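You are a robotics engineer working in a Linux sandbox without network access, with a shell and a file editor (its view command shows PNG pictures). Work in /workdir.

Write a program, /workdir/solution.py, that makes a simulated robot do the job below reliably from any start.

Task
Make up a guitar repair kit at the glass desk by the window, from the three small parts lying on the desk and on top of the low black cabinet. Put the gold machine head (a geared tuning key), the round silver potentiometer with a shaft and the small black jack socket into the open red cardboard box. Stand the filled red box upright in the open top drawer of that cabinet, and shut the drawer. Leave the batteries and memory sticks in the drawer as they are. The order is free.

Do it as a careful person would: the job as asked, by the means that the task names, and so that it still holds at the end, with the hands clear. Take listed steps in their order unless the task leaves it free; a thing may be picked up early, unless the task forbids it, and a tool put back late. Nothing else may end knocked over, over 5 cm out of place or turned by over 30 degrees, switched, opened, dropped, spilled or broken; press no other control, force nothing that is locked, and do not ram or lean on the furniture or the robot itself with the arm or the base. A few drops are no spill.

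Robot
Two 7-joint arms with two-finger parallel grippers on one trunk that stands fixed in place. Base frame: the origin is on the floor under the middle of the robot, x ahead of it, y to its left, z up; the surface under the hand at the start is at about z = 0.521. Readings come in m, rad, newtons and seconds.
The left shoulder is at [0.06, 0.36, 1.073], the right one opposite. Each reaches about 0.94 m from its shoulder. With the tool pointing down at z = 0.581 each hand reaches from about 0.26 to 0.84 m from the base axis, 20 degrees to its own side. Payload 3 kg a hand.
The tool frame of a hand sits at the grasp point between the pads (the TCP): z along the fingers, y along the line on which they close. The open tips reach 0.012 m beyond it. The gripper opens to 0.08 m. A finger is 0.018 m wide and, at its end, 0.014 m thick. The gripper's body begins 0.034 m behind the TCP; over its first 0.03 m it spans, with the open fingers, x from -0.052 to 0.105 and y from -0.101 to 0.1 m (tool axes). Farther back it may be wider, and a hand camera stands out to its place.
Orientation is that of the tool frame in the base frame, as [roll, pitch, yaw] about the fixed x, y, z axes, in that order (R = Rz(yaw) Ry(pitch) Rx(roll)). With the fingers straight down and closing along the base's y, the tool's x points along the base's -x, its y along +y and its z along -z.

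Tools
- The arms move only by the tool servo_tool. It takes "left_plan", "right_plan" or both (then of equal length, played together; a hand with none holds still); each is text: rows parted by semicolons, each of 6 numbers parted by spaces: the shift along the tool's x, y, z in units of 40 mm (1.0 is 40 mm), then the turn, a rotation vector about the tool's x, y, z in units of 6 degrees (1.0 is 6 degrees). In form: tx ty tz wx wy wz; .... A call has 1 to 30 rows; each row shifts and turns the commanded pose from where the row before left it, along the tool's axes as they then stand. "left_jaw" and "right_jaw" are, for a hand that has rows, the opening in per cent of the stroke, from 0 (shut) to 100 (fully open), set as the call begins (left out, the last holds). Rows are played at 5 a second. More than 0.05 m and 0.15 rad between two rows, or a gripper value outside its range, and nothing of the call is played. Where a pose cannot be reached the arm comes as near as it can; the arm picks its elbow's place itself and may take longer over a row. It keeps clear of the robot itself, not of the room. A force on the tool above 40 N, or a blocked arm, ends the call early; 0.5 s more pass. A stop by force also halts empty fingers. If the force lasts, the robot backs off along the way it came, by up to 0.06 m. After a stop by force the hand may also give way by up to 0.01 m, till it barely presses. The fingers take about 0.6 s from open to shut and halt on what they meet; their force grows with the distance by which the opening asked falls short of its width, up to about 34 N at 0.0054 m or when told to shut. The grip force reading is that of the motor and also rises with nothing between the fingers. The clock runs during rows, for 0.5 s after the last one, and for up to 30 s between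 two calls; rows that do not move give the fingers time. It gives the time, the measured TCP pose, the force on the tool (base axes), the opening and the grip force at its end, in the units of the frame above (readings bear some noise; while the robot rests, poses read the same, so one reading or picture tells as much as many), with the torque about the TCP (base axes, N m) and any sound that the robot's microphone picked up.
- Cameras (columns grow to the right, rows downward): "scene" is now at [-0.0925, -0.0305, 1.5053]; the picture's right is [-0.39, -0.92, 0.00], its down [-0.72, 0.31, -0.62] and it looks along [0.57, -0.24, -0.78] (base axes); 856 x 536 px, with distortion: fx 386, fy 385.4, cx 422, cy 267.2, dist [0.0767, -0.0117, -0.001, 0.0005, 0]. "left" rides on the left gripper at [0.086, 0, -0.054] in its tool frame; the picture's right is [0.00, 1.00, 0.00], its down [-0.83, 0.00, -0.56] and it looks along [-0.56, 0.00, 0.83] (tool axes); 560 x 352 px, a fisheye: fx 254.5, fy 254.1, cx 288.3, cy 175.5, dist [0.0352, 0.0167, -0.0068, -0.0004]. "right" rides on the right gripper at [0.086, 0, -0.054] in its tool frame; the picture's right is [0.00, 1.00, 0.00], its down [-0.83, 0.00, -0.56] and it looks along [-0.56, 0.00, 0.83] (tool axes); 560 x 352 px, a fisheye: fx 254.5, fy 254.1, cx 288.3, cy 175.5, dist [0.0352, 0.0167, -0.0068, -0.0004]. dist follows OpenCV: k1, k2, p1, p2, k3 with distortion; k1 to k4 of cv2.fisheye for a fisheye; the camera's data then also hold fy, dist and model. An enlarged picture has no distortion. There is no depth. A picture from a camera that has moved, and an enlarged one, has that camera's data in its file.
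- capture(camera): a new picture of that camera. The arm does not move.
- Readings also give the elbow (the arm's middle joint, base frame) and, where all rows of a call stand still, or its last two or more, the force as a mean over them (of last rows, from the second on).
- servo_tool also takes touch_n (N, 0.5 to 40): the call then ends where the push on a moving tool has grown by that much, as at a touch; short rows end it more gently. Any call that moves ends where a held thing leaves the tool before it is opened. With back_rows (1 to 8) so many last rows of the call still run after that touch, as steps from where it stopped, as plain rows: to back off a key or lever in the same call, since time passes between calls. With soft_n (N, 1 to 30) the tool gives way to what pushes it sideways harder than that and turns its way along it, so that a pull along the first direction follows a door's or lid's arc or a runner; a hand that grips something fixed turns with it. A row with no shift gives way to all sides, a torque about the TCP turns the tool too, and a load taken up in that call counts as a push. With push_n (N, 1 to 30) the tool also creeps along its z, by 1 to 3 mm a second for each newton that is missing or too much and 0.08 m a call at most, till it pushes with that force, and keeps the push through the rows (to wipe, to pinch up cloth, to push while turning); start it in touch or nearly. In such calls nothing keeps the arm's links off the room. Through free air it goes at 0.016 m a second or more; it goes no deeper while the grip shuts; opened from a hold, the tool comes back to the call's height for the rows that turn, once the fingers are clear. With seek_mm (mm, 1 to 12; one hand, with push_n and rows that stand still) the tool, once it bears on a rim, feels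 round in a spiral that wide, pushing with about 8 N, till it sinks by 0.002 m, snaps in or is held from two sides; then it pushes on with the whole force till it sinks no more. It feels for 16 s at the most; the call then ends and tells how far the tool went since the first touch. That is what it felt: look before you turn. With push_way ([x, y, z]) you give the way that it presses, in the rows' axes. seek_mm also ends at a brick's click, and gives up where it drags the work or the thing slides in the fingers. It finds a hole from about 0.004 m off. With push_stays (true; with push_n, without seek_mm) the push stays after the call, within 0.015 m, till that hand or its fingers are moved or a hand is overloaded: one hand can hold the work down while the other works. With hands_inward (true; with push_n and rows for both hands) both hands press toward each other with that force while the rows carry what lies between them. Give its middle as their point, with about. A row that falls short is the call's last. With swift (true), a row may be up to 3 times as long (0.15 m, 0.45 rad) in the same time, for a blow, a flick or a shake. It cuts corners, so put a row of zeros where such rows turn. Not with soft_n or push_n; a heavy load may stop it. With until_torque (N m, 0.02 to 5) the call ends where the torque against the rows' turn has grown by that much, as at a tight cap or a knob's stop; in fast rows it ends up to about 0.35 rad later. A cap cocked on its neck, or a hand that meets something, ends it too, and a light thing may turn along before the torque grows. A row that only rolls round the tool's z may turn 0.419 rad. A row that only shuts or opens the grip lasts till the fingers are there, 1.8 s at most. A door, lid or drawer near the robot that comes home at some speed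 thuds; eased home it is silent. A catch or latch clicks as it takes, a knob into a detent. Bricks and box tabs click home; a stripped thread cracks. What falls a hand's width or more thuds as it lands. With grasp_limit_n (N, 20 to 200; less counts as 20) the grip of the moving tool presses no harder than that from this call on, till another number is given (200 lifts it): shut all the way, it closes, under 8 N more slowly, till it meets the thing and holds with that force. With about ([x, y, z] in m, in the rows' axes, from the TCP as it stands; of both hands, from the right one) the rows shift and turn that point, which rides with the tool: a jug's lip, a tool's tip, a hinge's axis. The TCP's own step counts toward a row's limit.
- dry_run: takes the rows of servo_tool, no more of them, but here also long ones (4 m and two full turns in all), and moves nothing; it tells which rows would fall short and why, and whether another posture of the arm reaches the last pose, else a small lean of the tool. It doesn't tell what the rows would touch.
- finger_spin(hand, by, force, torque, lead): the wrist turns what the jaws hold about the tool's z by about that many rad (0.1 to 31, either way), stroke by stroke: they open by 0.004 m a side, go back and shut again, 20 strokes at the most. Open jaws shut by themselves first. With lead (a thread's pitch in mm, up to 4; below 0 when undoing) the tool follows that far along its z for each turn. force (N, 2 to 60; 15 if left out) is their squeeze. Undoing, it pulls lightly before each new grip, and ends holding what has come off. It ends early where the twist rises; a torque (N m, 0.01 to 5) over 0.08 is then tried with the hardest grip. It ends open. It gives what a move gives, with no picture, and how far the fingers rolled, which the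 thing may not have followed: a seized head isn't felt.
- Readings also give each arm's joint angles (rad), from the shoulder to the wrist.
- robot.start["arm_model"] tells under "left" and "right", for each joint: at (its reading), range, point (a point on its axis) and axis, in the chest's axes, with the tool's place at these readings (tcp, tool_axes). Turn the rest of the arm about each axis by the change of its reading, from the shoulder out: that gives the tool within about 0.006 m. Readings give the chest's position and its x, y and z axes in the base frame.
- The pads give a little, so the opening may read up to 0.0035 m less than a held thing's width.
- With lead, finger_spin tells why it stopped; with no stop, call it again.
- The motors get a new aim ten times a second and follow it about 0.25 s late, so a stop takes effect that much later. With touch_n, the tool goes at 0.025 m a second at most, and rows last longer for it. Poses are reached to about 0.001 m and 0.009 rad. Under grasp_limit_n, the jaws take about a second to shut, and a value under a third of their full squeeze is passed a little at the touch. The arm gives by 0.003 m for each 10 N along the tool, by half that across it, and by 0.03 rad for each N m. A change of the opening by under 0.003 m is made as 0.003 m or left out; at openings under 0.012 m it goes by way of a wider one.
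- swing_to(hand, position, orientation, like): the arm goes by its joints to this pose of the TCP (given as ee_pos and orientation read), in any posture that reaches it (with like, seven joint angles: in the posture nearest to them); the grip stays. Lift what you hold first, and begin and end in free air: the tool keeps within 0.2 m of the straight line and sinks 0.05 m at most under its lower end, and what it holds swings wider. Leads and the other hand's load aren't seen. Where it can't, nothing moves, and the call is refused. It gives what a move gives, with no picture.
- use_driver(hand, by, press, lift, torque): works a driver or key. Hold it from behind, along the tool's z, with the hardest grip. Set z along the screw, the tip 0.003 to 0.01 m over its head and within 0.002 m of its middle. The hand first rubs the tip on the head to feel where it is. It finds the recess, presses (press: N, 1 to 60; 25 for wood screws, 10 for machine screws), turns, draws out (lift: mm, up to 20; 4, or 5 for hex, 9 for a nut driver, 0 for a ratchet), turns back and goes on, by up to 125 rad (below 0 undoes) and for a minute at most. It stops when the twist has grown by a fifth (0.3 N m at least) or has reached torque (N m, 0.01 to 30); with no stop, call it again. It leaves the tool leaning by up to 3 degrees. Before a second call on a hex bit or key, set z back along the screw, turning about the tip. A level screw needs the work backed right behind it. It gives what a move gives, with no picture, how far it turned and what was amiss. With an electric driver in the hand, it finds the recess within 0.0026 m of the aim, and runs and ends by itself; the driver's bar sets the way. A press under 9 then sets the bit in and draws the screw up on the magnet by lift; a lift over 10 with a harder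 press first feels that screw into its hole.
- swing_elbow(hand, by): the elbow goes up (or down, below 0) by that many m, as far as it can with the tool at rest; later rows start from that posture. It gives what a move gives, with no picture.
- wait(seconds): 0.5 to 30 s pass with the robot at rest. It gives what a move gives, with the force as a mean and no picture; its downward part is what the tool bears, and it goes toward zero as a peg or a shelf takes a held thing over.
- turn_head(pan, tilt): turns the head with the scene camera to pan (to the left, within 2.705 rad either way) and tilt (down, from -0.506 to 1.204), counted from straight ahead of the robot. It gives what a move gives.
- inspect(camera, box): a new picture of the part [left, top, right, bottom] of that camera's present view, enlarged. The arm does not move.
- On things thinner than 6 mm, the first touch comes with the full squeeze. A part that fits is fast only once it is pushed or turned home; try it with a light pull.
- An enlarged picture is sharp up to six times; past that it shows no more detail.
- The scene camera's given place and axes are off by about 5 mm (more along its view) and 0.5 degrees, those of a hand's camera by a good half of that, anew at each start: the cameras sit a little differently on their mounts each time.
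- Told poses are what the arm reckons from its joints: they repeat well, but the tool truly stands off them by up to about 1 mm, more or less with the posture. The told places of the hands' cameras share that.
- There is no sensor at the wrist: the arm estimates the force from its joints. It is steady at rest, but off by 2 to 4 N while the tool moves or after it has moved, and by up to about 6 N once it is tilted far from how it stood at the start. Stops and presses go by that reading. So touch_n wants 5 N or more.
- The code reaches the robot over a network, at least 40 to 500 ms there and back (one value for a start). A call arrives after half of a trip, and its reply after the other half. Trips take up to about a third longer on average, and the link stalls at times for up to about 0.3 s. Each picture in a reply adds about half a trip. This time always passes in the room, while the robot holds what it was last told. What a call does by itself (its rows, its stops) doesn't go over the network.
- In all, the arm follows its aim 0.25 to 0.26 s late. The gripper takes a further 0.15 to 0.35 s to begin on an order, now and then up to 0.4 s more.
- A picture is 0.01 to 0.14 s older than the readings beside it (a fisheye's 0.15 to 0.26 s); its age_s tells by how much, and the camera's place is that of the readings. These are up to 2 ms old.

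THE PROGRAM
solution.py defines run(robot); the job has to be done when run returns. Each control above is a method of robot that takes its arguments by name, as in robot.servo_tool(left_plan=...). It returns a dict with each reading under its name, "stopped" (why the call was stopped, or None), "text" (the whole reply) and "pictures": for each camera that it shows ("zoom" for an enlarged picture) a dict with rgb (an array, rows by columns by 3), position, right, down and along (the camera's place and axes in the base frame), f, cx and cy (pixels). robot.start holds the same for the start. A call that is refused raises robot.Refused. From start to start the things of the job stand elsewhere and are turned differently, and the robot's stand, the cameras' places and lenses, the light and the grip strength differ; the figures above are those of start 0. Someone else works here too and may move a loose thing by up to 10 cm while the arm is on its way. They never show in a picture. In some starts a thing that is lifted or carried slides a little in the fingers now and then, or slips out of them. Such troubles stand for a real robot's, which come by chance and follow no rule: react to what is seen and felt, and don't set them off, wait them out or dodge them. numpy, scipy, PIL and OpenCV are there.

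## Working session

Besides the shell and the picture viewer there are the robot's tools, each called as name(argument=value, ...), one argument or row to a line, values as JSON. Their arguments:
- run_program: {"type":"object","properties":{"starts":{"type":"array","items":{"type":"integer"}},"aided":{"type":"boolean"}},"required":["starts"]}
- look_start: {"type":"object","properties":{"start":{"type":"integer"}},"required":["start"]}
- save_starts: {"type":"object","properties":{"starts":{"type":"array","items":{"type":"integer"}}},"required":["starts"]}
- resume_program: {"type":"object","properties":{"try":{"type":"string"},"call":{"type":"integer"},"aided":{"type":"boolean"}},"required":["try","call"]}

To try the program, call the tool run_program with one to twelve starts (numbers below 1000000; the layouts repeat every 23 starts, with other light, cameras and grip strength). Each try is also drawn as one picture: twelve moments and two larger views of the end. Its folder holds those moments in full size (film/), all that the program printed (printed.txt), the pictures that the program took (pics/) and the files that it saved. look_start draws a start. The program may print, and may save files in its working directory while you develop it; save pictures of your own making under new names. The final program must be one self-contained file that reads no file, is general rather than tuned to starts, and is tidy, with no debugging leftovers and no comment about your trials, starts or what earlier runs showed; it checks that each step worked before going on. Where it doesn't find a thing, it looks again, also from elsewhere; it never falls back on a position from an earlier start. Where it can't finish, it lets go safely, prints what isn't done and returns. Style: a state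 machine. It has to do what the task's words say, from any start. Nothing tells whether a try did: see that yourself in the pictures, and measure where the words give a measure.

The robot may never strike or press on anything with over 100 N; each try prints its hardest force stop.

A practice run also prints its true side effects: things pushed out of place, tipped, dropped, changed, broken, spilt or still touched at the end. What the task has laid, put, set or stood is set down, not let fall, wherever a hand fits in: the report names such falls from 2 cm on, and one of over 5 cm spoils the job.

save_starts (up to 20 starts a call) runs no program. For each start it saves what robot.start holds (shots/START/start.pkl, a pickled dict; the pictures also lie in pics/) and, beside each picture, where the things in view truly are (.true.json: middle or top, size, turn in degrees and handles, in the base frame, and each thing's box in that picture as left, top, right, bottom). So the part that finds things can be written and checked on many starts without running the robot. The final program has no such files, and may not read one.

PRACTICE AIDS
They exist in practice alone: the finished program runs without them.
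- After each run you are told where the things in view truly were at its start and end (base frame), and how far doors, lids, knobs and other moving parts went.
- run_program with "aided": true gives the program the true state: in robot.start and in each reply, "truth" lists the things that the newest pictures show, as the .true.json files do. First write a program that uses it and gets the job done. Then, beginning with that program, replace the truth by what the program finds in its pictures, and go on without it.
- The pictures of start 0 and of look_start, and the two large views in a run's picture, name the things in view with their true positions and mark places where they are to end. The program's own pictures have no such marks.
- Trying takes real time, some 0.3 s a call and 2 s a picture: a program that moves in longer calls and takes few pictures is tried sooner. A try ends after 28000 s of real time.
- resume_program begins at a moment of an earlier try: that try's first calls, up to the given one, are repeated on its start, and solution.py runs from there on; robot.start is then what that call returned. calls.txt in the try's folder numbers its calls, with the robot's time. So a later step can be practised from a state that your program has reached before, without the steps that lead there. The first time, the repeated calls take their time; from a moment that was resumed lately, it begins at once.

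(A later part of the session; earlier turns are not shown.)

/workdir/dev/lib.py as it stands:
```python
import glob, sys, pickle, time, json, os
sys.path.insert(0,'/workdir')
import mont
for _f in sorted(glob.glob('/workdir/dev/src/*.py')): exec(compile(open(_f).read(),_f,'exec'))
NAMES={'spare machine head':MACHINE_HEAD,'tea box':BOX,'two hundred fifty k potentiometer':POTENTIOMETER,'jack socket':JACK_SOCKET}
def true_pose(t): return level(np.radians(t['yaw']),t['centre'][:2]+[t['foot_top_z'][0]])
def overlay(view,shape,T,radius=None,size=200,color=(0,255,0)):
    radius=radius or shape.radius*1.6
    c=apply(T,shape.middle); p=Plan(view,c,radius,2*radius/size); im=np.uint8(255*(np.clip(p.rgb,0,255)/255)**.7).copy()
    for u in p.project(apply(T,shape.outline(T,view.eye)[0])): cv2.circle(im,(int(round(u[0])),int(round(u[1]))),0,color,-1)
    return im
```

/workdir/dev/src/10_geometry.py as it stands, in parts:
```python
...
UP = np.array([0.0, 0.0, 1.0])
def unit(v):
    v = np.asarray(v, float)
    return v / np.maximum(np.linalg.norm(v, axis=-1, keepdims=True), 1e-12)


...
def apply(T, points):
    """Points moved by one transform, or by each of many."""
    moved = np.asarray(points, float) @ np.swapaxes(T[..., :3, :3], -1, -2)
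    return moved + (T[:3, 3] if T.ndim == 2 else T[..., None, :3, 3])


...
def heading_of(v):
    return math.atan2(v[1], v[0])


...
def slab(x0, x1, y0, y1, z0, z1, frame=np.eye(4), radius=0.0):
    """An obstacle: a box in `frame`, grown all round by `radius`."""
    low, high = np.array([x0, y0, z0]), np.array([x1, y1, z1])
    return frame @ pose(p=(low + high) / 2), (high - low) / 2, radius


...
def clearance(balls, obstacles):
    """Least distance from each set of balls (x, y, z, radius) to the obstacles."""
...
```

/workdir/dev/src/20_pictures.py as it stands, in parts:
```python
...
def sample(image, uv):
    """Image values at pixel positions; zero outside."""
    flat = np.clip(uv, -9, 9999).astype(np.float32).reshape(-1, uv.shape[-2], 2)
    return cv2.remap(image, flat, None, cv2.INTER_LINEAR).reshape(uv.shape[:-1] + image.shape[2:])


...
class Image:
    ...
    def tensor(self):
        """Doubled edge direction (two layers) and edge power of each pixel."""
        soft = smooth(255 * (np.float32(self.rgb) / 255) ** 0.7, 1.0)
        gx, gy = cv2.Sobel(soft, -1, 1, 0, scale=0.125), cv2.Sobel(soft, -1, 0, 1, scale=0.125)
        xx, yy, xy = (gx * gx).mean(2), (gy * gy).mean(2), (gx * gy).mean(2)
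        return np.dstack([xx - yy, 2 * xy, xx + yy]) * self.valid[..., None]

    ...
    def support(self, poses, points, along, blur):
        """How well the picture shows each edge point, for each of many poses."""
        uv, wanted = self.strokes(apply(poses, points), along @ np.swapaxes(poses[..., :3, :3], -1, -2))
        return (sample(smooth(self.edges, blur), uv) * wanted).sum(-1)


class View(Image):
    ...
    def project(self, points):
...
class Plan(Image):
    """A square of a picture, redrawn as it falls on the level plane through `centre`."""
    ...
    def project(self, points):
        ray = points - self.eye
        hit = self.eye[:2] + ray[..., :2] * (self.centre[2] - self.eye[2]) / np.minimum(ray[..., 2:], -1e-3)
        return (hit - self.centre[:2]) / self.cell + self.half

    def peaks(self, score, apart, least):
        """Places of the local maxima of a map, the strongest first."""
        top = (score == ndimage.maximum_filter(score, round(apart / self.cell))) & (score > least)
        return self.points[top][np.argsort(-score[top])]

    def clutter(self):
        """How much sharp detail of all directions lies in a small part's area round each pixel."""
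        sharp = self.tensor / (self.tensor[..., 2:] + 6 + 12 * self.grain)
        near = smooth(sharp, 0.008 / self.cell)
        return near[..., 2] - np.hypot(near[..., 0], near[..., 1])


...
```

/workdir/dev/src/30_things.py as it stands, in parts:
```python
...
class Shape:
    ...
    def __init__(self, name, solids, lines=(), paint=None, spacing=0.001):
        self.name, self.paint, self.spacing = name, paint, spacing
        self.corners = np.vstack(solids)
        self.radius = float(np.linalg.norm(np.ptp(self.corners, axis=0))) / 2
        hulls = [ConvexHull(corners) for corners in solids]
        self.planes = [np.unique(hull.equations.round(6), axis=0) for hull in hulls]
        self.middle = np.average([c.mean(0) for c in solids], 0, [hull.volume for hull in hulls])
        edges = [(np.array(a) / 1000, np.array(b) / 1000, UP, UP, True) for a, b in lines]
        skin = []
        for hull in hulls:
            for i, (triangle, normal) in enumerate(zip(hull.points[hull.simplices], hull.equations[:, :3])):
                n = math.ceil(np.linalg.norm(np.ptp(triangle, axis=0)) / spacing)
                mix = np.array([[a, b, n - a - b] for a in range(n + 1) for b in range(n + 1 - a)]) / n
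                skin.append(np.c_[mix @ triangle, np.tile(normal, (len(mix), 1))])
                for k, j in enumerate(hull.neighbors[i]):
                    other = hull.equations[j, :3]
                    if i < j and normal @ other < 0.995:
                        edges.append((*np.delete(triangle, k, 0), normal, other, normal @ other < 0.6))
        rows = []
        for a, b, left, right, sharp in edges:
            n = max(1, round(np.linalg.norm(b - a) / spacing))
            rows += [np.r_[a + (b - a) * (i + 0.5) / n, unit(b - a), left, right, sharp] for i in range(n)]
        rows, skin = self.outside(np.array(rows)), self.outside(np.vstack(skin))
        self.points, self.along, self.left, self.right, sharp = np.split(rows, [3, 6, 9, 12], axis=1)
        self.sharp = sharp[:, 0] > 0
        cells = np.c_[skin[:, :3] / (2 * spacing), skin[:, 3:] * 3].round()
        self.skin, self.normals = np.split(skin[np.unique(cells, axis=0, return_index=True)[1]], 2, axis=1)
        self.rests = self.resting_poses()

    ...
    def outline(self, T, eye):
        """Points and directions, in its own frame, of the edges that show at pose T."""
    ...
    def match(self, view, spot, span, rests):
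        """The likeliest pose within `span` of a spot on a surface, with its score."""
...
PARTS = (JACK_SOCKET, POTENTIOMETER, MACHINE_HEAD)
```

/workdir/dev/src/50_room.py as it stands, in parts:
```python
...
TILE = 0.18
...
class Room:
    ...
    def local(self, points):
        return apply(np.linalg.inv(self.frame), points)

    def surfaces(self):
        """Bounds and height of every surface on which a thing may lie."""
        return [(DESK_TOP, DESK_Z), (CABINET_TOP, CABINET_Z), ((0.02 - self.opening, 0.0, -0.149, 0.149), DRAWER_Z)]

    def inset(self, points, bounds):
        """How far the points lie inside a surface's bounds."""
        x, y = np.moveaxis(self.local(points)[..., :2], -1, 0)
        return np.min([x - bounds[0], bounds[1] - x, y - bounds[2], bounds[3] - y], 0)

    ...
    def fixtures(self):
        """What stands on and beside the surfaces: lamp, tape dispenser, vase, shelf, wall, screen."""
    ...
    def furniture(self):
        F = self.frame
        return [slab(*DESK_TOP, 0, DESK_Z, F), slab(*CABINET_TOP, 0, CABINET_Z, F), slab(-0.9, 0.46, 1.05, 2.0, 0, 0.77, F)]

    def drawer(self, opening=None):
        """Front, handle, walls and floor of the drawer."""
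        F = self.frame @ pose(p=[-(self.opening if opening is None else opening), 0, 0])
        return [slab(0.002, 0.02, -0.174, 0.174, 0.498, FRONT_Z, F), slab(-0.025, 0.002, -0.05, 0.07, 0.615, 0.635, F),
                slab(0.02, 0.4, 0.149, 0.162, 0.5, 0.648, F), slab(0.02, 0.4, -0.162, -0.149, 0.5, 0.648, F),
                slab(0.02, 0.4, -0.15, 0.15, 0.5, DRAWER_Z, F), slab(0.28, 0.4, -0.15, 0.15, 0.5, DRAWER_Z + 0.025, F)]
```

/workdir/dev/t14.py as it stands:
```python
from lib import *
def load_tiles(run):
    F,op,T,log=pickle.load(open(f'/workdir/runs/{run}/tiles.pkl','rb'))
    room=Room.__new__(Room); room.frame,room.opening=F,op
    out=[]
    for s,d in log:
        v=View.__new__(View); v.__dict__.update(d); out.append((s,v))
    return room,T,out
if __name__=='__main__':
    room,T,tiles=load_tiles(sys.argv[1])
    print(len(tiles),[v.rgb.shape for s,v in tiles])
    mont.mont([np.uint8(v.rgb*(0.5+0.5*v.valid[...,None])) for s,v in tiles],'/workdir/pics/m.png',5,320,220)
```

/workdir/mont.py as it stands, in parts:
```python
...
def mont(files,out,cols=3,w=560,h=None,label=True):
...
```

run_program(
  starts=[1,2,3,6,8,11,14,15,16,19,21,22],
  aided=true,
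)

```text
start 1: the program ran to its end; ended at 27 s after 23 calls; force stops 0; side effects: none; picture: runs/008_start1/film.png
truly, at the start (base frame, m): spare machine head middle [0.772, -0.51, 0.708], turned -148.0 degrees; tea box middle [0.748, 0.092, 0.789], turned -52.0 degrees; two hundred fifty k potentiometer middle [0.706, 0.266, 0.765], turned 41.0 degrees; jack socket middle [0.666, 0.321, 0.758], turned 126.0 degrees; vcab top [0.579, -0.388, 0.521], turned -90.0 degrees; vase cabinet top drawer middle [0.52, -0.388, 0.563], slid to 0.3 (shut 0.0, open 0.328); desk lamp arm middle [0.913, 0.139, 1.136], turned to -0.0 degrees (shut -25.0, open 20.0); desk lamp switch middle [0.871, 0.014, 0.791], turned to 7.0 degrees (shut -7.0, open 7.0); desk lamp middle [0.913, 0.014, 0.933], turned 0.0 degrees
truly, at the end (base frame, m): spare machine head middle [0.772, -0.51, 0.708], turned -148.0 degrees; tea box middle [0.748, 0.092, 0.789], turned -52.0 degrees; two hundred fifty k potentiometer middle [0.706, 0.266, 0.765], turned 41.0 degrees; jack socket middle [0.666, 0.321, 0.758], turned 126.0 degrees; vcab top [0.579, -0.388, 0.521], turned -90.0 degrees; vase cabinet top drawer middle [0.52, -0.388, 0.563], slid to 0.3 (shut 0.0, open 0.328); printer power button middle [0.697, -0.78, 1.055], slid to -0.0 (shut 0.0, open 0.002); computer mouse middle [0.305, 0.775, 0.675], turned 20.0 degrees
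truly, parts that move: vase cabinet top drawer slides from 0 (shut) to 328 (open) mm: 300 at the start, 300 to 300 on the way, 300 at the end; desk lamp arm turns from -25 (shut) to 20 (open) degrees: -0 at the start, -0 to -0 on the way, -0 at the end; desk lamp switch turns from -7 (shut) to 7 (open) degrees: 7 at the start, 7 to 7 on the way, 7 at the end; printer power button slides from 0 (shut) to 2 (open) mm: -0 at the start, -0 to -0 on the way, -0 at the end
left [0.073 0.083 0.072 0.099 0.078 0.12 ] start 0.13709805514859358
  off [-0.   -0.   -0.    0.    0.   -0.   -0.01] 11.8
right [0.073 0.083 0.072 0.098 0.078 0.12 ] start 0.13550687454265326
  off [-0.01  0.    0.01 -0.    0.    0.   -0.  ] 16.9
35.81624436378479

start 2: the program ran to its end; ended at 25 s after 23 calls; force stops 0; side effects: none; picture: runs/008_start2/film.png
truly, at the start (base frame, m): spare machine head middle [0.878, -0.257, 0.708], turned -10.0 degrees; tea box middle [0.836, 0.089, 0.789], turned -50.0 degrees; two hundred fifty k potentiometer middle [0.879, 0.366, 0.765], turned 67.0 degrees; jack socket middle [0.849, 0.262, 0.758], turned 162.0 degrees; vcab top [0.729, -0.338, 0.521], turned -90.0 degrees; vase cabinet top drawer middle [0.67, -0.338, 0.563], slid to 0.3 (shut 0.0, open 0.328)
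truly, at the end (base frame, m): spare machine head middle [0.878, -0.257, 0.708], turned -10.0 degrees; tea box middle [0.836, 0.089, 0.789], turned -50.0 degrees; two hundred fifty k potentiometer middle [0.879, 0.366, 0.765], turned 67.0 degrees; jack socket middle [0.849, 0.262, 0.758], turned 162.0 degrees; vcab top [0.729, -0.338, 0.521], turned -90.0 degrees; vase cabinet top drawer middle [0.67, -0.338, 0.563], slid to 0.3 (shut 0.0, open 0.328)
truly, parts that move: vase cabinet top drawer slides from 0 (shut) to 328 (open) mm: 300 at the start, 300 to 300 on the way, 300 at the end; printer power button slides from 0 (shut) to 2 (open) mm: -0 at the start, -0 to -0 on the way, -0 at the end
left [0.073 0.083 0.072 0.099 0.078 0.12 ] start 0.13800005687875455
  off [-0.01 -0.    0.    0.    0.01 -0.01 -0.  ] 11.0
right [0.073 0.083 0.072 0.099 0.078 0.12 ] start 0.1369092835121058
  off [-0.  0.  0. -0.  0.  0. -0.] 15.9
36.71854615211487

start 3: the program ran to its end; ended at 27 s after 22 calls; force stops 0; side effects: none; picture: runs/008_start3/film.png
truly, at the start (base frame, m): spare machine head middle [0.794, -0.431, 0.708], turned 180.0 degrees; tea box middle [0.71, -0.109, 0.789], turned -107.0 degrees; two hundred fifty k potentiometer middle [0.578, 0.347, 0.765], turned 89.0 degrees; jack socket middle [0.835, 0.331, 0.758], turned 144.0 degrees; vcab top [0.579, -0.438, 0.521], turned -90.0 degrees; vase cabinet top drawer middle [0.52, -0.438, 0.563], slid to 0.3 (shut 0.0, open 0.328)
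truly, at the end (base frame, m): spare machine head middle [0.794, -0.431, 0.708], turned 180.0 degrees; tea box middle [0.71, -0.109, 0.789], turned -107.0 degrees; two hundred fifty k potentiometer middle [0.578, 0.347, 0.765], turned 89.0 degrees; jack socket middle [0.835, 0.331, 0.758], turned 144.0 degrees; vcab top [0.579, -0.438, 0.521], turned -90.0 degrees; vase cabinet top drawer middle [0.52, -0.438, 0.563], slid to 0.3 (shut 0.0, open 0.328); printer power button middle [0.697, -0.83, 1.055], slid to -0.0 (shut 0.0, open 0.002); computer mouse middle [0.305, 0.725, 0.675], turned 20.0 degrees
truly, parts that move: vase cabinet top drawer slides from 0 (shut) to 328 (open) mm: 300 at the start, 300 to 300 on the way, 300 at the end; printer power button slides from 0 (shut) to 2 (open) mm: -0 at the start, -0 to -0 on the way, -0 at the end
left [0.073 0.083 0.072 0.099 0.078 0.12 ] start 0.12155930867549267
  off [-0.01  0.    0.01 -0.    0.01  0.   -0.  ] 11.5
right [0.073 0.083 0.072 0.098 0.078 0.12 ] start 0.1266369053898137
  off [-0.01 -0.    0.01  0.    0.    0.   -0.  ] 15.2
44.20718336105347

start 6: the program ran to its end; ended at 25 s after 23 calls; force stops 0; side effects: none; picture: runs/008_start6/film.png
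truly, at the start (base frame, m): spare machine head middle [0.834, -0.634, 0.708], turned 160.0 degrees; tea box middle [0.626, -0.192, 0.789], turned 127.0 degrees; two hundred fifty k potentiometer middle [0.555, 0.22, 0.765], turned -64.0 degrees; jack socket middle [0.772, 0.086, 0.758], turned -166.0 degrees; vcab top [0.579, -0.538, 0.521], turned -90.0 degrees; vase cabinet top drawer middle [0.52, -0.538, 0.563], slid to 0.3 (shut 0.0, open 0.328)
truly, at the end (base frame, m): spare machine head middle [0.834, -0.634, 0.708], turned 160.0 degrees; tea box middle [0.626, -0.192, 0.789], turned 127.0 degrees; two hundred fifty k potentiometer middle [0.555, 0.22, 0.765], turned -64.0 degrees; jack socket middle [0.772, 0.086, 0.758], turned -166.0 degrees; vcab top [0.579, -0.538, 0.521], turned -90.0 degrees; vase cabinet top drawer middle [0.52, -0.538, 0.563], slid to 0.3 (shut 0.0, open 0.328); computer mouse middle [0.305, 0.625, 0.675], turned 20.0 degrees
truly, parts that move: vase cabinet top drawer slides from 0 (shut) to 328 (open) mm: 300 at the start, 300 to 300 on the way, 300 at the end; desk lamp arm turns from -25 (shut) to 20 (open) degrees: -0 at the start, -0 to -0 on the way, -0 at the end
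left [ 0.024  0.06  -0.002  0.099 -0.021  0.12 ] start 0.1379585997127351
  off [ 0.02  0.   -0.02 -0.   -0.01 -0.    0.01] 12.0
right [0.073 0.082 0.072 0.098 0.078 0.12 ] start 0.12500777357034026
  off [-0.  0.  0. -0.  0. -0. -0.] 14.8
35.928863763809204

start 8: the program ran to its end; ended at 33 s after 22 calls; force stops 0; side effects: none; picture: runs/008_start8/film.png
truly, at the start (base frame, m): spare machine head middle [0.918, -0.311, 0.708], turned 13.0 degrees; tea box middle [0.819, 0.026, 0.789], turned -174.0 degrees; two hundred fifty k potentiometer middle [0.787, 0.197, 0.765], turned -44.0 degrees; jack socket middle [0.949, 0.284, 0.758], turned -156.0 degrees; vcab top [0.679, -0.388, 0.521], turned -90.0 degrees; vase cabinet top drawer middle [0.62, -0.388, 0.563], slid to 0.3 (shut 0.0, open 0.328)
truly, at the end (base frame, m): spare machine head middle [0.918, -0.311, 0.708], turned 13.0 degrees; tea box middle [0.819, 0.026, 0.789], turned -174.0 degrees; two hundred fifty k potentiometer middle [0.787, 0.197, 0.765], turned -44.0 degrees; jack socket middle [0.949, 0.284, 0.758], turned -156.0 degrees; vcab top [0.679, -0.388, 0.521], turned -90.0 degrees; vase cabinet top drawer middle [0.62, -0.388, 0.563], slid to 0.3 (shut 0.0, open 0.328)
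truly, parts that move: vase cabinet top drawer slides from 0 (shut) to 328 (open) mm: 300 at the start, 300 to 300 on the way, 300 at the end; printer power button slides from 0 (shut) to 2 (open) mm: -0 at the start, -0 to -0 on the way, -0 at the end
left [0.073 0.082 0.072 0.098 0.078 0.12 ] start 0.13595626672251648
  off [-0.  0.  0. -0. -0. -0. -0.] 11.4
right [0.073 0.083 0.072 0.098 0.078 0.12 ] start 0.13625040730027616
  off [-0.01  0.    0.01 -0.    0.   -0.   -0.  ] 16.0
49.17870283126831

start 11: the program ran to its end; ended at 29 s after 23 calls; force stops 0; side effects: none; picture: runs/008_start11/film.png
truly, at the start (base frame, m): spare machine head middle [0.923, -0.496, 0.708], turned 20.0 degrees; tea box middle [0.82, 0.151, 0.789], turned 44.0 degrees; two hundred fifty k potentiometer middle [0.709, 0.346, 0.765], turned -24.0 degrees; jack socket middle [0.891, 0.271, 0.758], turned 87.0 degrees; vcab top [0.679, -0.388, 0.521], turned -90.0 degrees; vase cabinet top drawer middle [0.62, -0.388, 0.563], slid to 0.3 (shut 0.0, open 0.328); desk lamp arm middle [1.013, 0.139, 1.136], turned to -0.0 degrees (shut -25.0, open 20.0)
truly, at the end (base frame, m): spare machine head middle [0.923, -0.496, 0.708], turned 20.0 degrees; tea box middle [0.82, 0.151, 0.789], turned 44.0 degrees; two hundred fifty k potentiometer middle [0.709, 0.346, 0.765], turned -24.0 degrees; jack socket middle [0.891, 0.271, 0.758], turned 87.0 degrees; vcab top [0.679, -0.388, 0.521], turned -90.0 degrees; vase cabinet top drawer middle [0.62, -0.388, 0.563], slid to 0.3 (shut 0.0, open 0.328)
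truly, parts that move: vase cabinet top drawer slides from 0 (shut) to 328 (open) mm: 300 at the start, 300 to 300 on the way, 300 at the end; desk lamp arm turns from -25 (shut) to 20 (open) degrees: -0 at the start, -0 to -0 on the way, -0 at the end
left [0.073 0.082 0.072 0.098 0.078 0.12 ] start 0.137900969133409
  off [-0.01 -0.    0.01  0.    0.   -0.   -0.  ] 11.2
right [0.073 0.083 0.072 0.099 0.079 0.12 ] start 0.1335093839522305
  off [-0.   -0.    0.   -0.    0.01 -0.   -0.01] 16.0
44.34698724746704

start 14: the program ran to its end; ended at 22 s after 22 calls; force stops 0; side effects: none; picture: runs/008_start14/film.png
truly, at the start (base frame, m): spare machine head middle [0.779, -0.351, 0.708], turned 167.0 degrees; tea box middle [0.796, -0.034, 0.789], turned 164.0 degrees; two hundred fifty k potentiometer middle [0.616, 0.314, 0.765], turned 78.0 degrees; jack socket middle [0.934, 0.263, 0.758], turned 23.0 degrees; vcab top [0.629, -0.438, 0.521], turned -90.0 degrees; vase cabinet top drawer middle [0.57, -0.438, 0.563], slid to 0.3 (shut 0.0, open 0.328)
truly, at the end (base frame, m): spare machine head middle [0.779, -0.351, 0.708], turned 167.0 degrees; tea box middle [0.796, -0.034, 0.789], turned 164.0 degrees; two hundred fifty k potentiometer middle [0.616, 0.314, 0.765], turned 78.0 degrees; jack socket middle [0.934, 0.263, 0.758], turned 23.0 degrees; vcab top [0.629, -0.438, 0.521], turned -90.0 degrees; vase cabinet top drawer middle [0.57, -0.438, 0.563], slid to 0.3 (shut 0.0, open 0.328); computer mouse middle [0.355, 0.725, 0.675], turned 20.0 degrees
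truly, parts that move: vase cabinet top drawer slides from 0 (shut) to 328 (open) mm: 300 at the start, 300 to 300 on the way, 300 at the end
left [0.073 0.082 0.072 0.098 0.071 0.12 ] start 0.1214177432574067
  off [-0.01 -0.    0.   -0.    0.01  0.   -0.  ] 11.0
right [0.074 0.083 0.072 0.099 0.079 0.12 ] start 0.130442255867821
  off [-0.  0.  0. -0.  0. -0. -0.] 14.3
46.24131417274475

start 15: the program ran to its end; ended at 21 s after 19 calls; force stops 0; side effects: none; picture: runs/008_start15/film.png
truly, at the start (base frame, m): spare machine head middle [0.893, -0.529, 0.708], turned -37.0 degrees; tea box middle [0.807, 0.068, 0.789], turned -146.0 degrees; two hundred fifty k potentiometer middle [0.655, 0.18, 0.765], turned 174.0 degrees; jack socket middle [0.778, 0.232, 0.758], turned -56.0 degrees; vcab top [0.579, -0.488, 0.521], turned -90.0 degrees; vase cabinet top drawer middle [0.52, -0.488, 0.563], slid to 0.3 (shut 0.0, open 0.328); desk lamp arm middle [0.913, 0.039, 1.136], turned to -0.0 degrees (shut -25.0, open 20.0); desk lamp switch middle [0.871, -0.086, 0.791], turned to 7.0 degrees (shut -7.0, open 7.0)
truly, at the end (base frame, m): spare machine head middle [0.893, -0.529, 0.708], turned -37.0 degrees; tea box middle [0.807, 0.068, 0.789], turned -146.0 degrees; two hundred fifty k potentiometer middle [0.655, 0.18, 0.765], turned 174.0 degrees; jack socket middle [0.778, 0.232, 0.758], turned -56.0 degrees; vcab top [0.579, -0.488, 0.521], turned -90.0 degrees; vase cabinet top drawer middle [0.52, -0.488, 0.563], slid to 0.3 (shut 0.0, open 0.328); computer mouse middle [0.305, 0.675, 0.675], turned 20.0 degrees
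truly, parts that move: vase cabinet top drawer slides from 0 (shut) to 328 (open) mm: 300 at the start, 300 to 300 on the way, 300 at the end; desk lamp arm turns from -25 (shut) to 20 (open) degrees: -0 at the start, -0 to -0 on the way, -0 at the end; desk lamp switch turns from -7 (shut) to 7 (open) degrees: 7 at the start, 7 to 7 on the way, 7 at the end
left [0.072 0.082 0.046 0.098 0.027 0.12 ] start 0.13367011172538099
  off [-0. -0.  0.  0. -0. -0. -0.] 13.7
right [0.073 0.082 0.072 0.098 0.078 0.12 ] start 0.13469933079294621
  off [-0.01 -0.    0.   -0.    0.    0.   -0.  ] 17.0
41.12593364715576

start 16: the program ran to its end; ended at 20 s after 19 calls; force stops 0; side effects: none; picture: runs/008_start16/film.png
truly, at the start (base frame, m): spare machine head middle [0.937, 0.227, 0.708], turned -165.0 degrees; tea box middle [0.534, 0.319, 0.789], turned 174.0 degrees; two hundred fifty k potentiometer middle [0.326, 0.585, 0.765], turned -101.0 degrees; jack socket middle [0.447, 0.668, 0.758], turned 65.0 degrees; vcab top [0.719, 0.1, 0.521], turned -45.0 degrees; vase cabinet top drawer middle [0.678, 0.058, 0.563], slid to 0.3 (shut 0.0, open 0.328); desk lamp arm middle [0.583, 0.708, 1.136], turned to -0.0 degrees (shut -25.0, open 20.0); desk lamp switch middle [0.641, 0.59, 0.791], turned to 7.0 degrees (shut -7.0, open 7.0)
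truly, at the end (base frame, m): spare machine head middle [0.937, 0.227, 0.708], turned -165.0 degrees; tea box middle [0.534, 0.319, 0.789], turned 174.0 degrees; two hundred fifty k potentiometer middle [0.326, 0.585, 0.765], turned -101.0 degrees; jack socket middle [0.447, 0.668, 0.758], turned 65.0 degrees; vcab top [0.719, 0.1, 0.521], turned -45.0 degrees; vase cabinet top drawer middle [0.678, 0.058, 0.563], slid to 0.3 (shut 0.0, open 0.328); desk lamp arm middle [0.583, 0.708, 1.136], turned to -0.0 degrees (shut -25.0, open 20.0)
truly, parts that move: vase cabinet top drawer slides from 0 (shut) to 328 (open) mm: 300 at the start, 300 to 300 on the way, 300 at the end; desk lamp arm turns from -25 (shut) to 20 (open) degrees: -0 at the start, -0 to -0 on the way, -0 at the end; desk lamp switch turns from -7 (shut) to 7 (open) degrees: 7 at the start, 7 to 7 on the way, 7 at the end
left [0.073 0.083 0.072 0.099 0.078 0.12 ] start 0.12106699282302791
  off [-0.01 -0.    0.   -0.    0.01 -0.   -0.01] 8.5
right [0.073 0.082 0.072 0.098 0.078 0.12 ] start 0.1363363904883937
  off [-0.01 -0.    0.01  0.    0.   -0.   -0.  ] 15.6
30.178521156311035

start 19: the program ran to its end; ended at 25 s after 19 calls; force stops 0; side effects: none; picture: runs/008_start19/film.png
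truly, at the start (base frame, m): spare machine head middle [0.866, -0.319, 0.708], turned -151.0 degrees; tea box middle [0.825, 0.095, 0.789], turned 127.0 degrees; two hundred fifty k potentiometer middle [0.971, 0.354, 0.765], turned 87.0 degrees; jack socket middle [0.921, 0.322, 0.758], turned 122.0 degrees; vcab top [0.729, -0.238, 0.521], turned -90.0 degrees; vase cabinet top drawer middle [0.67, -0.238, 0.563], slid to 0.3 (shut 0.0, open 0.328)
truly, at the end (base frame, m): spare machine head middle [0.866, -0.319, 0.708], turned -151.0 degrees; tea box middle [0.825, 0.095, 0.789], turned 127.0 degrees; two hundred fifty k potentiometer middle [0.971, 0.354, 0.765], turned 87.0 degrees; jack socket middle [0.921, 0.322, 0.758], turned 122.0 degrees; vcab top [0.729, -0.238, 0.521], turned -90.0 degrees; vase cabinet top drawer middle [0.67, -0.238, 0.563], slid to 0.3 (shut 0.0, open 0.328)
truly, parts that move: vase cabinet top drawer slides from 0 (shut) to 328 (open) mm: 300 at the start, 300 to 300 on the way, 300 at the end; printer power button slides from 0 (shut) to 2 (open) mm: -0 at the start, -0 to -0 on the way, -0 at the end
left [0.073 0.083 0.072 0.099 0.078 0.12 ] start 0.1379349420861245
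  off [-0.01  0.    0.01 -0.    0.    0.   -0.  ] 11.2
right [0.073 0.082 0.072 0.098 0.078 0.12 ] start 0.13513452400957549
  off [-0.01 -0.    0.01  0.    0.01 -0.   -0.  ] 16.7
43.75185513496399

start 21: the program ran to its end; ended at 20 s after 19 calls; force stops 0; side effects: none; picture: runs/008_start21/film.png
truly, at the start (base frame, m): spare machine head middle [0.82, -0.509, 0.708], turned -60.0 degrees; tea box middle [0.716, -0.237, 0.789], turned -177.0 degrees; two hundred fifty k potentiometer middle [0.745, 0.062, 0.765], turned 122.0 degrees; jack socket middle [0.845, 0.047, 0.758], turned -141.0 degrees; vcab top [0.629, -0.538, 0.521], turned -90.0 degrees; vase cabinet top drawer middle [0.57, -0.538, 0.563], slid to 0.3 (shut 0.0, open 0.328); desk lamp arm middle [0.963, -0.011, 1.136], turned to -0.0 degrees (shut -25.0, open 20.0)
truly, at the end (base frame, m): spare machine head middle [0.82, -0.509, 0.708], turned -60.0 degrees; tea box middle [0.716, -0.237, 0.789], turned -177.0 degrees; two hundred fifty k potentiometer middle [0.745, 0.062, 0.765], turned 122.0 degrees; jack socket middle [0.845, 0.047, 0.758], turned -141.0 degrees; vcab top [0.629, -0.538, 0.521], turned -90.0 degrees; vase cabinet top drawer middle [0.57, -0.538, 0.563], slid to 0.3 (shut 0.0, open 0.328); computer mouse middle [0.355, 0.625, 0.675], turned 20.0 degrees
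truly, parts that move: vase cabinet top drawer slides from 0 (shut) to 328 (open) mm: 300 at the start, 300 to 300 on the way, 300 at the end; desk lamp arm turns from -25 (shut) to 20 (open) degrees: -0 at the start, -0 to -0 on the way, -0 at the end
left [ 0.025  0.061 -0.002  0.098 -0.02   0.12 ] start 0.13617464845462735
  off [ 0.02 -0.   -0.02  0.   -0.01 -0.01  0.01] 11.1
right [0.073 0.082 0.072 0.098 0.078 0.12 ] start 0.13130099698728037
  off [-0.01  0.    0.   -0.    0.01  0.   -0.  ] 14.2
33.72679567337036

start 22: the program ran to its end; ended at 25 s after 22 calls; force stops 0; side effects: none; picture: runs/008_start22/film.png
truly, at the start (base frame, m): spare machine head middle [0.702, 0.766, 0.708], turned 65.0 degrees; tea box middle [0.363, 0.852, 0.789], turned -121.0 degrees; two hundred fifty k potentiometer middle [-0.008, 1.132, 0.765], turned -167.0 degrees; vcab top [0.472, 0.559, 0.521], turned -45.0 degrees; vase cabinet top drawer middle [0.43, 0.518, 0.563], slid to 0.3 (shut 0.0, open 0.328); printer power button middle [0.832, 0.365, 1.055], slid to -0.0 (shut 0.0, open 0.002)
truly, at the end (base frame, m): spare machine head middle [0.702, 0.766, 0.708], turned 65.0 degrees; tea box middle [0.363, 0.852, 0.789], turned -121.0 degrees; two hundred fifty k potentiometer middle [-0.008, 1.132, 0.765], turned -167.0 degrees; jack socket middle [0.062, 1.017, 0.758], turned 67.0 degrees; vcab top [0.472, 0.559, 0.521], turned -45.0 degrees; vase cabinet top drawer middle [0.43, 0.518, 0.563], slid to 0.3 (shut 0.0, open 0.328)
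truly, parts that move: vase cabinet top drawer slides from 0 (shut) to 328 (open) mm: 300 at the start, 300 to 300 on the way, 300 at the end; printer power button slides from 0 (shut) to 2 (open) mm: -0 at the start, -0 to -0 on the way, -0 at the end
left [0.073 0.083 0.072 0.098 0.078 0.12 ] start 0.11602303602082194
  off [-0.  0.  0. -0.  0.  0. -0.] 7.0
right [0.073 0.082 0.072 0.098 0.078 0.12 ] start 0.13332416451431728
  off [-0.01  0.    0.   -0.    0.    0.   -0.  ] 13.6
43.982688665390015
```

```bash
cd /workdir/dev; python - <<'E'
p='/workdir/dev/src/30_things.py'; s=open(p).read()
s=s.replace("""        self.middle = np.average([c.mean(0) for c in solids], 0, [hull.volume for hull in hulls])
""","""        cones = np.vstack([np.concatenate([hull.points[hull.simplices], np.tile(hull.points.mean(0), (hull.nsimplex, 1, 1))], 1)
                           for hull in hulls])
        self.middle = np.average(cones.mean(1), 0, np.abs(np.linalg.det(cones[:, :3] - cones[:, 3:])))
""")
open(p,'w').write(s)
E
cat > t15.py <<'E'
from t14 import *
def blocked(eye,spots,obstacles):
    s=np.linspace(0.015,0.6,60)[:,None]
    pts=spots[:,None]+unit(eye-spots)[:,None]*s
    return clearance(np.concatenate([pts,np.zeros(pts.shape[:2]+(1,))],2),obstacles)<0.005
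runs=sorted(glob.glob('/workdir/runs/008_*'))[int(sys.argv[1])::2]
for run in runs:
    room,T,tiles=load_tiles(run.split('/')[-1]); out=[]
    B=true_pose(T['tea box']); box=[slab(-.07,.07,-.033,.033,0,.078,B)]
    for centre,v in tiles:
        bounds=[b for b,z in room.surfaces() if abs(z-centre[2])<.01][0]
        plan=Plan(v,centre+.008*UP,TILE,0.0008); cl=plan.clutter()
        spots=plan.peaks(cl,0.03,0.01)
        if not len(spots): continue
        spots=spots[(room.inset(spots,bounds)>0)&~blocked(v.eye,spots,room.fixtures()+room.furniture()+room.drawer()+box)][:5]
        for sp in spots:
            c=cl[tuple(np.int32(plan.project(sp).round())[::-1])]
            lab=[n[:4] for n in NAMES if n!='tea box' and n in T and np.linalg.norm((np.array(T[n]['centre'])-sp)[:2])<.03]
            sc=[p.match(v,sp-.008*UP,.02,p.rests[:1])[0] for p in PARTS]
            out.append((lab[0] if lab else '-',round(float(c),3),np.round(sc,2).tolist(),room.local(sp)[:2].round(2).tolist()))
    print(run[-8:],'true',[o[:3] for o in out if o[0]!='-'],'\n    false',len([o for o in out if o[0]=='-']),sorted([o[1:] for o in out if o[0]=='-'],key=lambda o:-max(o[1]))[:2],flush=True)
E
(python t15.py 0 > o0.txt & python t15.py 1 > o1.txt; wait); cat o0.txt o1.txt
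```

```text
8_start1 true [('two ', 0.613, [0.15, 0.39, 0.05]), ('jack', 0.484, [0.27, 0.19, 0.05]), ('spar', 0.545, [0.13, 0.13, 0.23])] 
    false 42 [(0.526, [0.27, 0.18, 0.05], [0.45, 0.36]), (0.103, [0.25, 0.24, 0.11], [0.41, 0.38])]
_start14 true [('two ', 0.519, [0.15, 0.34, 0.05]), ('two ', 0.478, [0.15, 0.34, 0.05]), ('jack', 0.581, [0.43, 0.19, 0.08]), ('spar', 0.57, [0.14, 0.15, 0.3])] 
    false 41 [(0.53, [0.26, 0.33, 0.08], [-0.12, 0.41]), (0.429, [0.28, 0.19, 0.08], [0.17, 0.7])]
_start16 true [('spar', 0.445, [0.14, 0.11, 0.26]), ('spar', 0.335, [0.14, 0.12, 0.23])] 
    false 26 [(0.398, [0.3, 0.18, 0.08], [0.15, 0.4]), (0.359, [0.2, 0.24, 0.07], [-0.06, 0.43])]
8_start2 true [('two ', 0.603, [0.15, 0.34, 0.04]), ('jack', 0.573, [0.32, 0.16, 0.05]), ('spar', 0.625, [0.2, 0.18, 0.3])] 
    false 42 [(0.394, [0.24, 0.27, 0.08], [-0.13, 0.36]), (0.496, [0.16, 0.24, 0.05], [0.03, 0.69])]
_start22 true [('two ', 0.545, [0.18, 0.33, 0.06]), ('spar', 0.513, [0.13, 0.15, 0.31]), ('spar', 0.504, [0.12, 0.17, 0.29])] 
    false 27 [(0.25, [0.19, 0.2, 0.07], [0.42, 0.95]), (0.162, [0.18, 0.2, 0.07], [0.43, 1.01])]
8_start6 true [('two ', 0.56, [0.16, 0.31, 0.05]), ('jack', 0.537, [0.4, 0.17, 0.04]), ('jack', 0.43, [0.38, 0.16, 0.04]), ('spar', 0.393, [0.11, 0.1, 0.11]), ('spar', 0.385, [0.13, 0.12, 0.27]), ('spar', 0.304, [0.1, 0.13, 0.25]), ('spar', 0.303, [0.1, 0.08, 0.08])] 
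    false 38 [(0.381, [0.23, 0.15, 0.07], [0.44, 0.47]), (0.364, [0.21, 0.2, 0.05], [-0.1, 1.03])]
_start11 true [('two ', 0.584, [0.17, 0.33, 0.05]), ('jack', 0.57, [0.42, 0.19, 0.05]), ('two ', 0.358, [0.17, 0.33, 0.05]), ('jack', 0.645, [0.43, 0.22, 0.04]), ('spar', 0.539, [0.12, 0.13, 0.2]), ('spar', 0.613, [0.12, 0.16, 0.21])] 
    false 39 [(0.569, [0.35, 0.15, 0.05], [0.45, 0.36]), (0.406, [0.23, 0.2, 0.05], [-0.13, 0.36])]
_start15 true [('jack', 0.645, [0.36, 0.21, 0.06]), ('two ', 0.596, [0.15, 0.32, 0.04]), ('jack', 0.215, [0.41, 0.15, 0.05]), ('spar', 0.431, [0.12, 0.1, 0.25]), ('spar', 0.43, [0.09, 0.1, 0.26]), ('spar', 0.369, [0.13, 0.12, 0.24])] 
    false 39 [(0.49, [0.24, 0.27, 0.07], [-0.08, 0.41]), (0.444, [0.27, 0.23, 0.07], [0.13, 0.38])]
_start19 true [('jack', 0.64, [0.43, 0.23, 0.06]), ('jack', 0.64, [0.43, 0.21, 0.05]), ('two ', 0.556, [0.18, 0.34, 0.07]), ('two ', 0.613, [0.21, 0.34, 0.06]), ('spar', 0.539, [0.13, 0.11, 0.24])] 
    false 40 [(0.411, [0.25, 0.23, 0.07], [0.06, 0.54]), (0.419, [0.24, 0.23, 0.06], [0.06, 0.54])]
_start21 true [('two ', 0.593, [0.16, 0.39, 0.06]), ('jack', 0.523, [0.4, 0.18, 0.05]), ('jack', 0.074, [0.39, 0.17, 0.05]), ('jack', 0.505, [0.38, 0.17, 0.05]), ('spar', 0.442, [0.13, 0.13, 0.23]), ('spar', 0.431, [0.1, 0.08, 0.23])] 
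    false 39 [(0.349, [0.34, 0.18, 0.08], [0.13, 0.39]), (0.481, [0.3, 0.16, 0.05], [-0.07, 0.32])]
8_start3 true [('jack', 0.588, [0.39, 0.16, 0.05]), ('two ', 0.58, [0.19, 0.41, 0.06]), ('jack', 0.407, [0.22, 0.18, 0.05]), ('jack', 0.551, [0.41, 0.18, 0.05]), ('jack', 0.335, [0.23, 0.19, 0.05]), ('spar', 0.556, [0.12, 0.12, 0.3]), ('spar', 0.164, [0.13, 0.13, 0.27])] 
    false 38 [(0.346, [0.2, 0.23, 0.05], [-0.07, 0.39]), (0.286, [0.21, 0.14, 0.07], [0.0, -0.18])]
8_start8 true [('two ', 0.535, [0.14, 0.31, 0.04]), ('jack', 0.392, [0.38, 0.15, 0.04]), ('jack', 0.607, [0.4, 0.16, 0.04]), ('spar', 0.595, [0.16, 0.2, 0.28]), ('spar', 0.569, [0.12, 0.18, 0.27])] 
    false 40 [(0.516, [0.33, 0.15, 0.05], [0.45, 0.36]), (0.46, [0.3, 0.16, 0.05], [-0.01, 0.42])]
```

```bash
cd /workdir/dev; cat > t16.py <<'E'
from t14 import *
def blocked(eye,spots,obstacles):
    s=np.linspace(0.015,0.6,60)[:,None]
    pts=spots[:,None]+unit(eye-spots)[:,None]*s
    return clearance(np.concatenate([pts,np.zeros(pts.shape[:2]+(1,))],2),obstacles)<0.005
runs=sorted(glob.glob('/workdir/runs/008_*'))[int(sys.argv[1])::2]
out=[]
for run in runs:
    room,T,tiles=load_tiles(run.split('/')[-1])
    B=true_pose(T['tea box']); box=[slab(-.07,.07,-.033,.033,0,.078,B)]
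    for k,(centre,v) in enumerate(tiles):
        bounds=[b for b,z in room.surfaces() if abs(z-centre[2])<.01][0]
        plan=Plan(v,centre+.008*UP,TILE,0.0008); cl=plan.clutter()
        spots=plan.peaks(cl,0.03,0.25)
        if not len(spots): continue
        spots=spots[(room.inset(spots,bounds)>0)&~blocked(v.eye,spots,room.fixtures()+room.furniture()+room.drawer()+box)][:5]
        for sp in spots:
            c=cl[tuple(np.int32(plan.project(sp).round())[::-1])]
            lab=[n for n in NAMES if n!='tea box' and n in T and np.linalg.norm((np.array(T[n]['centre'])-sp)[:2])<.025]
            res=[p.match(v,sp-.008*UP,.02,p.rests[:1]) for p in PARTS]
            out.append((run.split('/')[-1],k,sp,c,lab[0] if lab else None,res))
pickle.dump(out,open('cand%s.pkl'%sys.argv[1],'wb'))
E
(OMP_NUM_THREADS=1 OPENBLAS_NUM_THREADS=1 python t16.py 0 & OMP_NUM_THREADS=1 OPENBLAS_NUM_THREADS=1 python t16.py 1; wait)
cat > t17.py <<'E'
from t14 import *
import functools
tl=functools.cache(load_tiles)
C=pickle.load(open('cand0.pkl','rb'))+pickle.load(open('cand1.pkl','rb'))
if __name__=='__main__':
  print(len(C),sum(c[4] is None for c in C))
  ims=[]
  F=sorted([c for c in C if c[4] is None],key=lambda c:-max(r[0] for r in c[5]))[:20]
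  Tr=sorted([c for c in C if c[4]],key=lambda c:max(r[0] for r in c[5]))
  for c in F+Tr[:10]+Tr[10::5][:10]:
    v=tl(c[0])[2][c[1]][1]; i=int(np.argmax([r[0] for r in c[5]]))
    p=Plan(v,c[2],.045,.09/160); im=np.uint8(255*(np.clip(p.rgb,0,255)/255)**.7).copy()
    cv2.putText(im,'%s %.2f %.2f'%(PARTS[i].name[:4],c[5][i][0],c[3]),(2,12),0,.45,(0,255,0)); ims.append(im)
  mont.mont(ims,'/workdir/pics/m.png',10,160,160)
E
python t17.py
```

```text
218 168
```

View /workdir/pics/m.png

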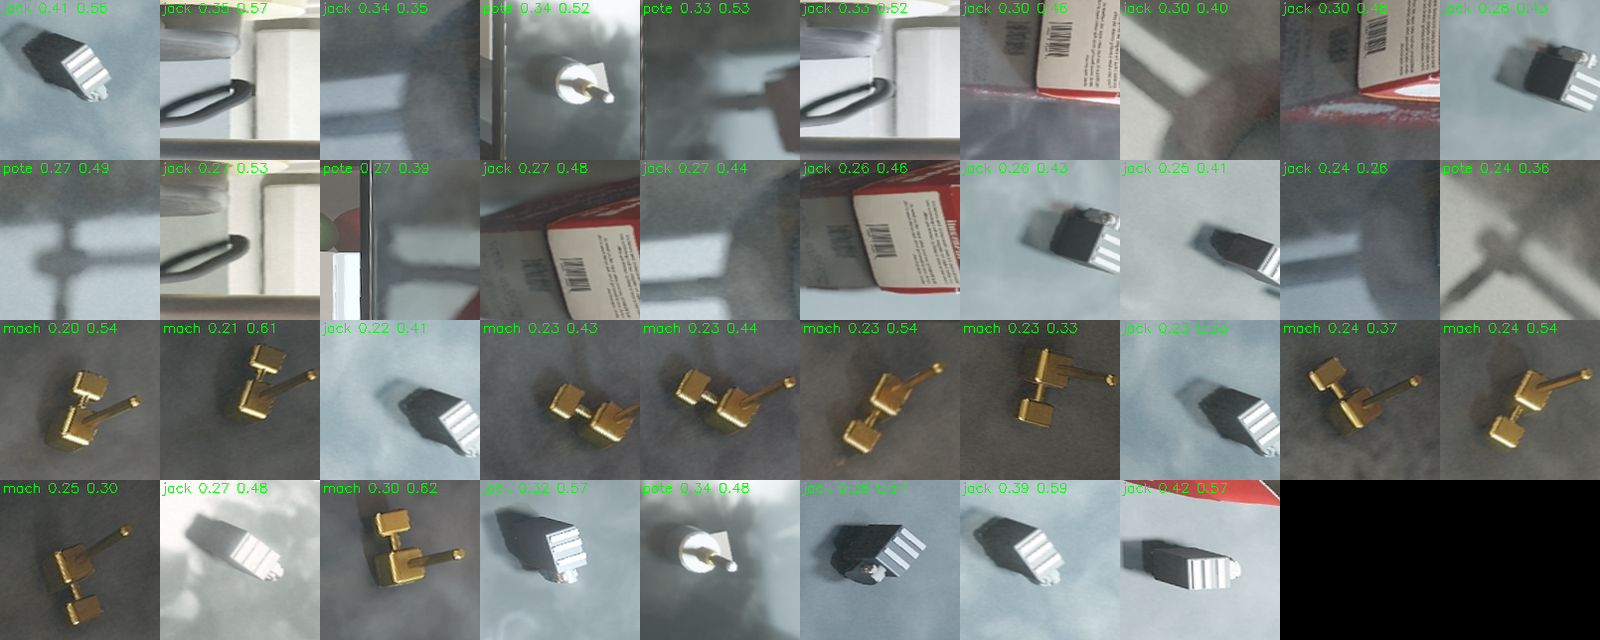

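```bash
cd /workdir/dev; export OMP_NUM_THREADS=1 OPENBLAS_NUM_THREADS=1; cat > t18.py <<'E'
from t17 import *
INV={v:k for k,v in NAMES.items()}
rows=[]
for c in C:
    room,T,tiles=tl(c[0]); v=tiles[c[1]][1]
    near=min(np.linalg.norm((np.array(T[INV[p]]['centre'])-c[2])[:2]) for p in PARTS if INV[p] in T)
    im=Plan(v,c[2],.08,.00045)
    for p,(sc,P) in zip(PARTS,c[5]):
        ok=INV[p] in T and np.linalg.norm((np.array(T[INV[p]]['centre'])-P[:3,3])[:2])<.02
        if ok:
            E=np.linalg.inv(true_pose(T[INV[p]]))@P; ok=abs(np.degrees(heading_of(E[:,0])))<10
        lab='T' if ok else ('X' if near<.05 else 'F')
        pts,al=p.outline(P,v.eye)
        s0=im.support(P,pts,al,.8); s1=im.support(P,pts,al,4); s2=im.support(P,pts,al,7)
        uv=im.project(apply(P,pts)); pw=np.sqrt(sample(im.tensor[...,2].copy(),uv))
        foot=np.zeros(im.valid.shape,np.uint8); cv2.fillConvexPoly(foot,cv2.convexHull(np.int32(im.project(apply(P,p.corners)))),1)
        d=ndimage.distance_transform_edt(1-foot)*im.cell
        pwr=im.tensor[...,2]; sharp=pwr/(pwr+6+12*im.grain)
        ring=sharp[(d>.003)&(d<.015)].mean(); ins=sharp[d<.001].mean()
        paint=sc/max(s0.mean(),1e-3)
        rows.append((p.name[:4],lab,sc,(s0-s1).mean()*paint,(s0-s2).mean()*paint,ring,ins,len(pts),c[0][4:],c[1]))
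pickle.dump(rows,open('rows.pkl','wb'))
E
python t18.py; cat > t19.py <<'E'
import pickle,numpy as np
rows=pickle.load(open('rows.pkl','rb'))
for name,f in (('sc',lambda r:r[2]),('hp4',lambda r:r[3]),('hp7',lambda r:r[4]),('hp7 ring',lambda r:r[4]*(1-r[5])),('hp4 ring',lambda r:r[3]*(1-r[5])),('hp4 ringrel',lambda r:r[3]*min(1,1.2-r[5]/max(r[6],.01)))):
    print(name)
    for n in ('jack','pote','mach'):
        g=lambda l:np.sort([f(r) for r in rows if r[0]==n and r[1]==l]).round(2)
        print('  ',n,'T',g('T')[:5],np.median(g('T')),'F',g('F')[::-1][:5],'X',g('X')[::-1][:4])
E
python t19.py
```

```text
sc
   jack T [0.27 0.32 0.36 0.38 0.38] 0.395 F [0.35 0.34 0.33 0.3  0.3 ] X [0.43 0.41 0.28 0.23]
   pote T [0.31 0.31 0.32 0.33 0.33] 0.34 F [0.33 0.27 0.27 0.24 0.23] X [0.33 0.24 0.23 0.23]
   mach T [0.2  0.21 0.23 0.23 0.23] 0.25 F [0.17 0.11 0.1  0.09 0.09] X [0.31 0.3  0.29 0.12]
hp4
   jack T [0.12 0.19 0.22 0.22 0.22] 0.24 F [0.17 0.16 0.15 0.14 0.14] X [0.24 0.24 0.13 0.1 ]
   pote T [0.18 0.18 0.18 0.19 0.19] 0.19 F [0.1  0.09 0.09 0.09 0.09] X [0.18 0.12 0.1  0.1 ]
   mach T [0.08 0.09 0.09 0.09 0.1 ] 0.13 F [0.07 0.05 0.05 0.04 0.04] X [0.15 0.15 0.14 0.05]
hp7
   jack T [0.16 0.22 0.26 0.27 0.28] 0.29 F [0.2  0.2  0.19 0.19 0.18] X [0.3  0.29 0.19 0.13]
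   pote T [0.24 0.24 0.24 0.25 0.25] 0.25 F [0.14 0.13 0.13 0.12 0.12] X [0.24 0.16 0.14 0.14]
   mach T [0.12 0.13 0.14 0.14 0.14] 0.18 F [0.09 0.06 0.06 0.05 0.05] X [0.22 0.2  0.19 0.07]
hp7 ring
   jack T [0.13 0.19 0.22 0.22 0.23] 0.255 F [0.16 0.15 0.15 0.13 0.13] X [0.26 0.25 0.16 0.11]
   pote T [0.2  0.21 0.21 0.21 0.21] 0.21 F [0.11 0.11 0.11 0.1  0.1 ] X [0.22 0.14 0.11 0.11]
   mach T [0.11 0.12 0.13 0.13 0.13] 0.17 F [0.07 0.05 0.05 0.04 0.04] X [0.21 0.18 0.16 0.07]
hp4 ring
   jack T [0.09 0.16 0.18 0.18 0.19] 0.20500000000000002 F [0.12 0.11 0.1  0.1  0.1 ] X [0.21 0.21 0.11 0.09]
   pote T [0.15 0.15 0.16 0.16 0.16] 0.16 F [0.08 0.07 0.07 0.07 0.07] X [0.16 0.1  0.08 0.08]
   mach T [0.08 0.08 0.09 0.09 0.09] 0.12 F [0.05 0.04 0.04 0.03 0.03] X [0.14 0.13 0.12 0.05]
hp4 ringrel
   jack T [0.08 0.16 0.19 0.19 0.21] 0.22 F [0.09 0.09 0.08 0.08 0.07] X [0.23 0.23 0.09 0.09]
   pote T [0.16 0.17 0.17 0.17 0.17] 0.17 F [0.06 0.06 0.05 0.05 0.05] X [0.18 0.11 0.08 0.08]
   mach T [0.08 0.09 0.09 0.09 0.1 ] 0.13 F [0.03 0.03 0.03 0.03 0.03] X [0.15 0.12 0.11 0.04]
```

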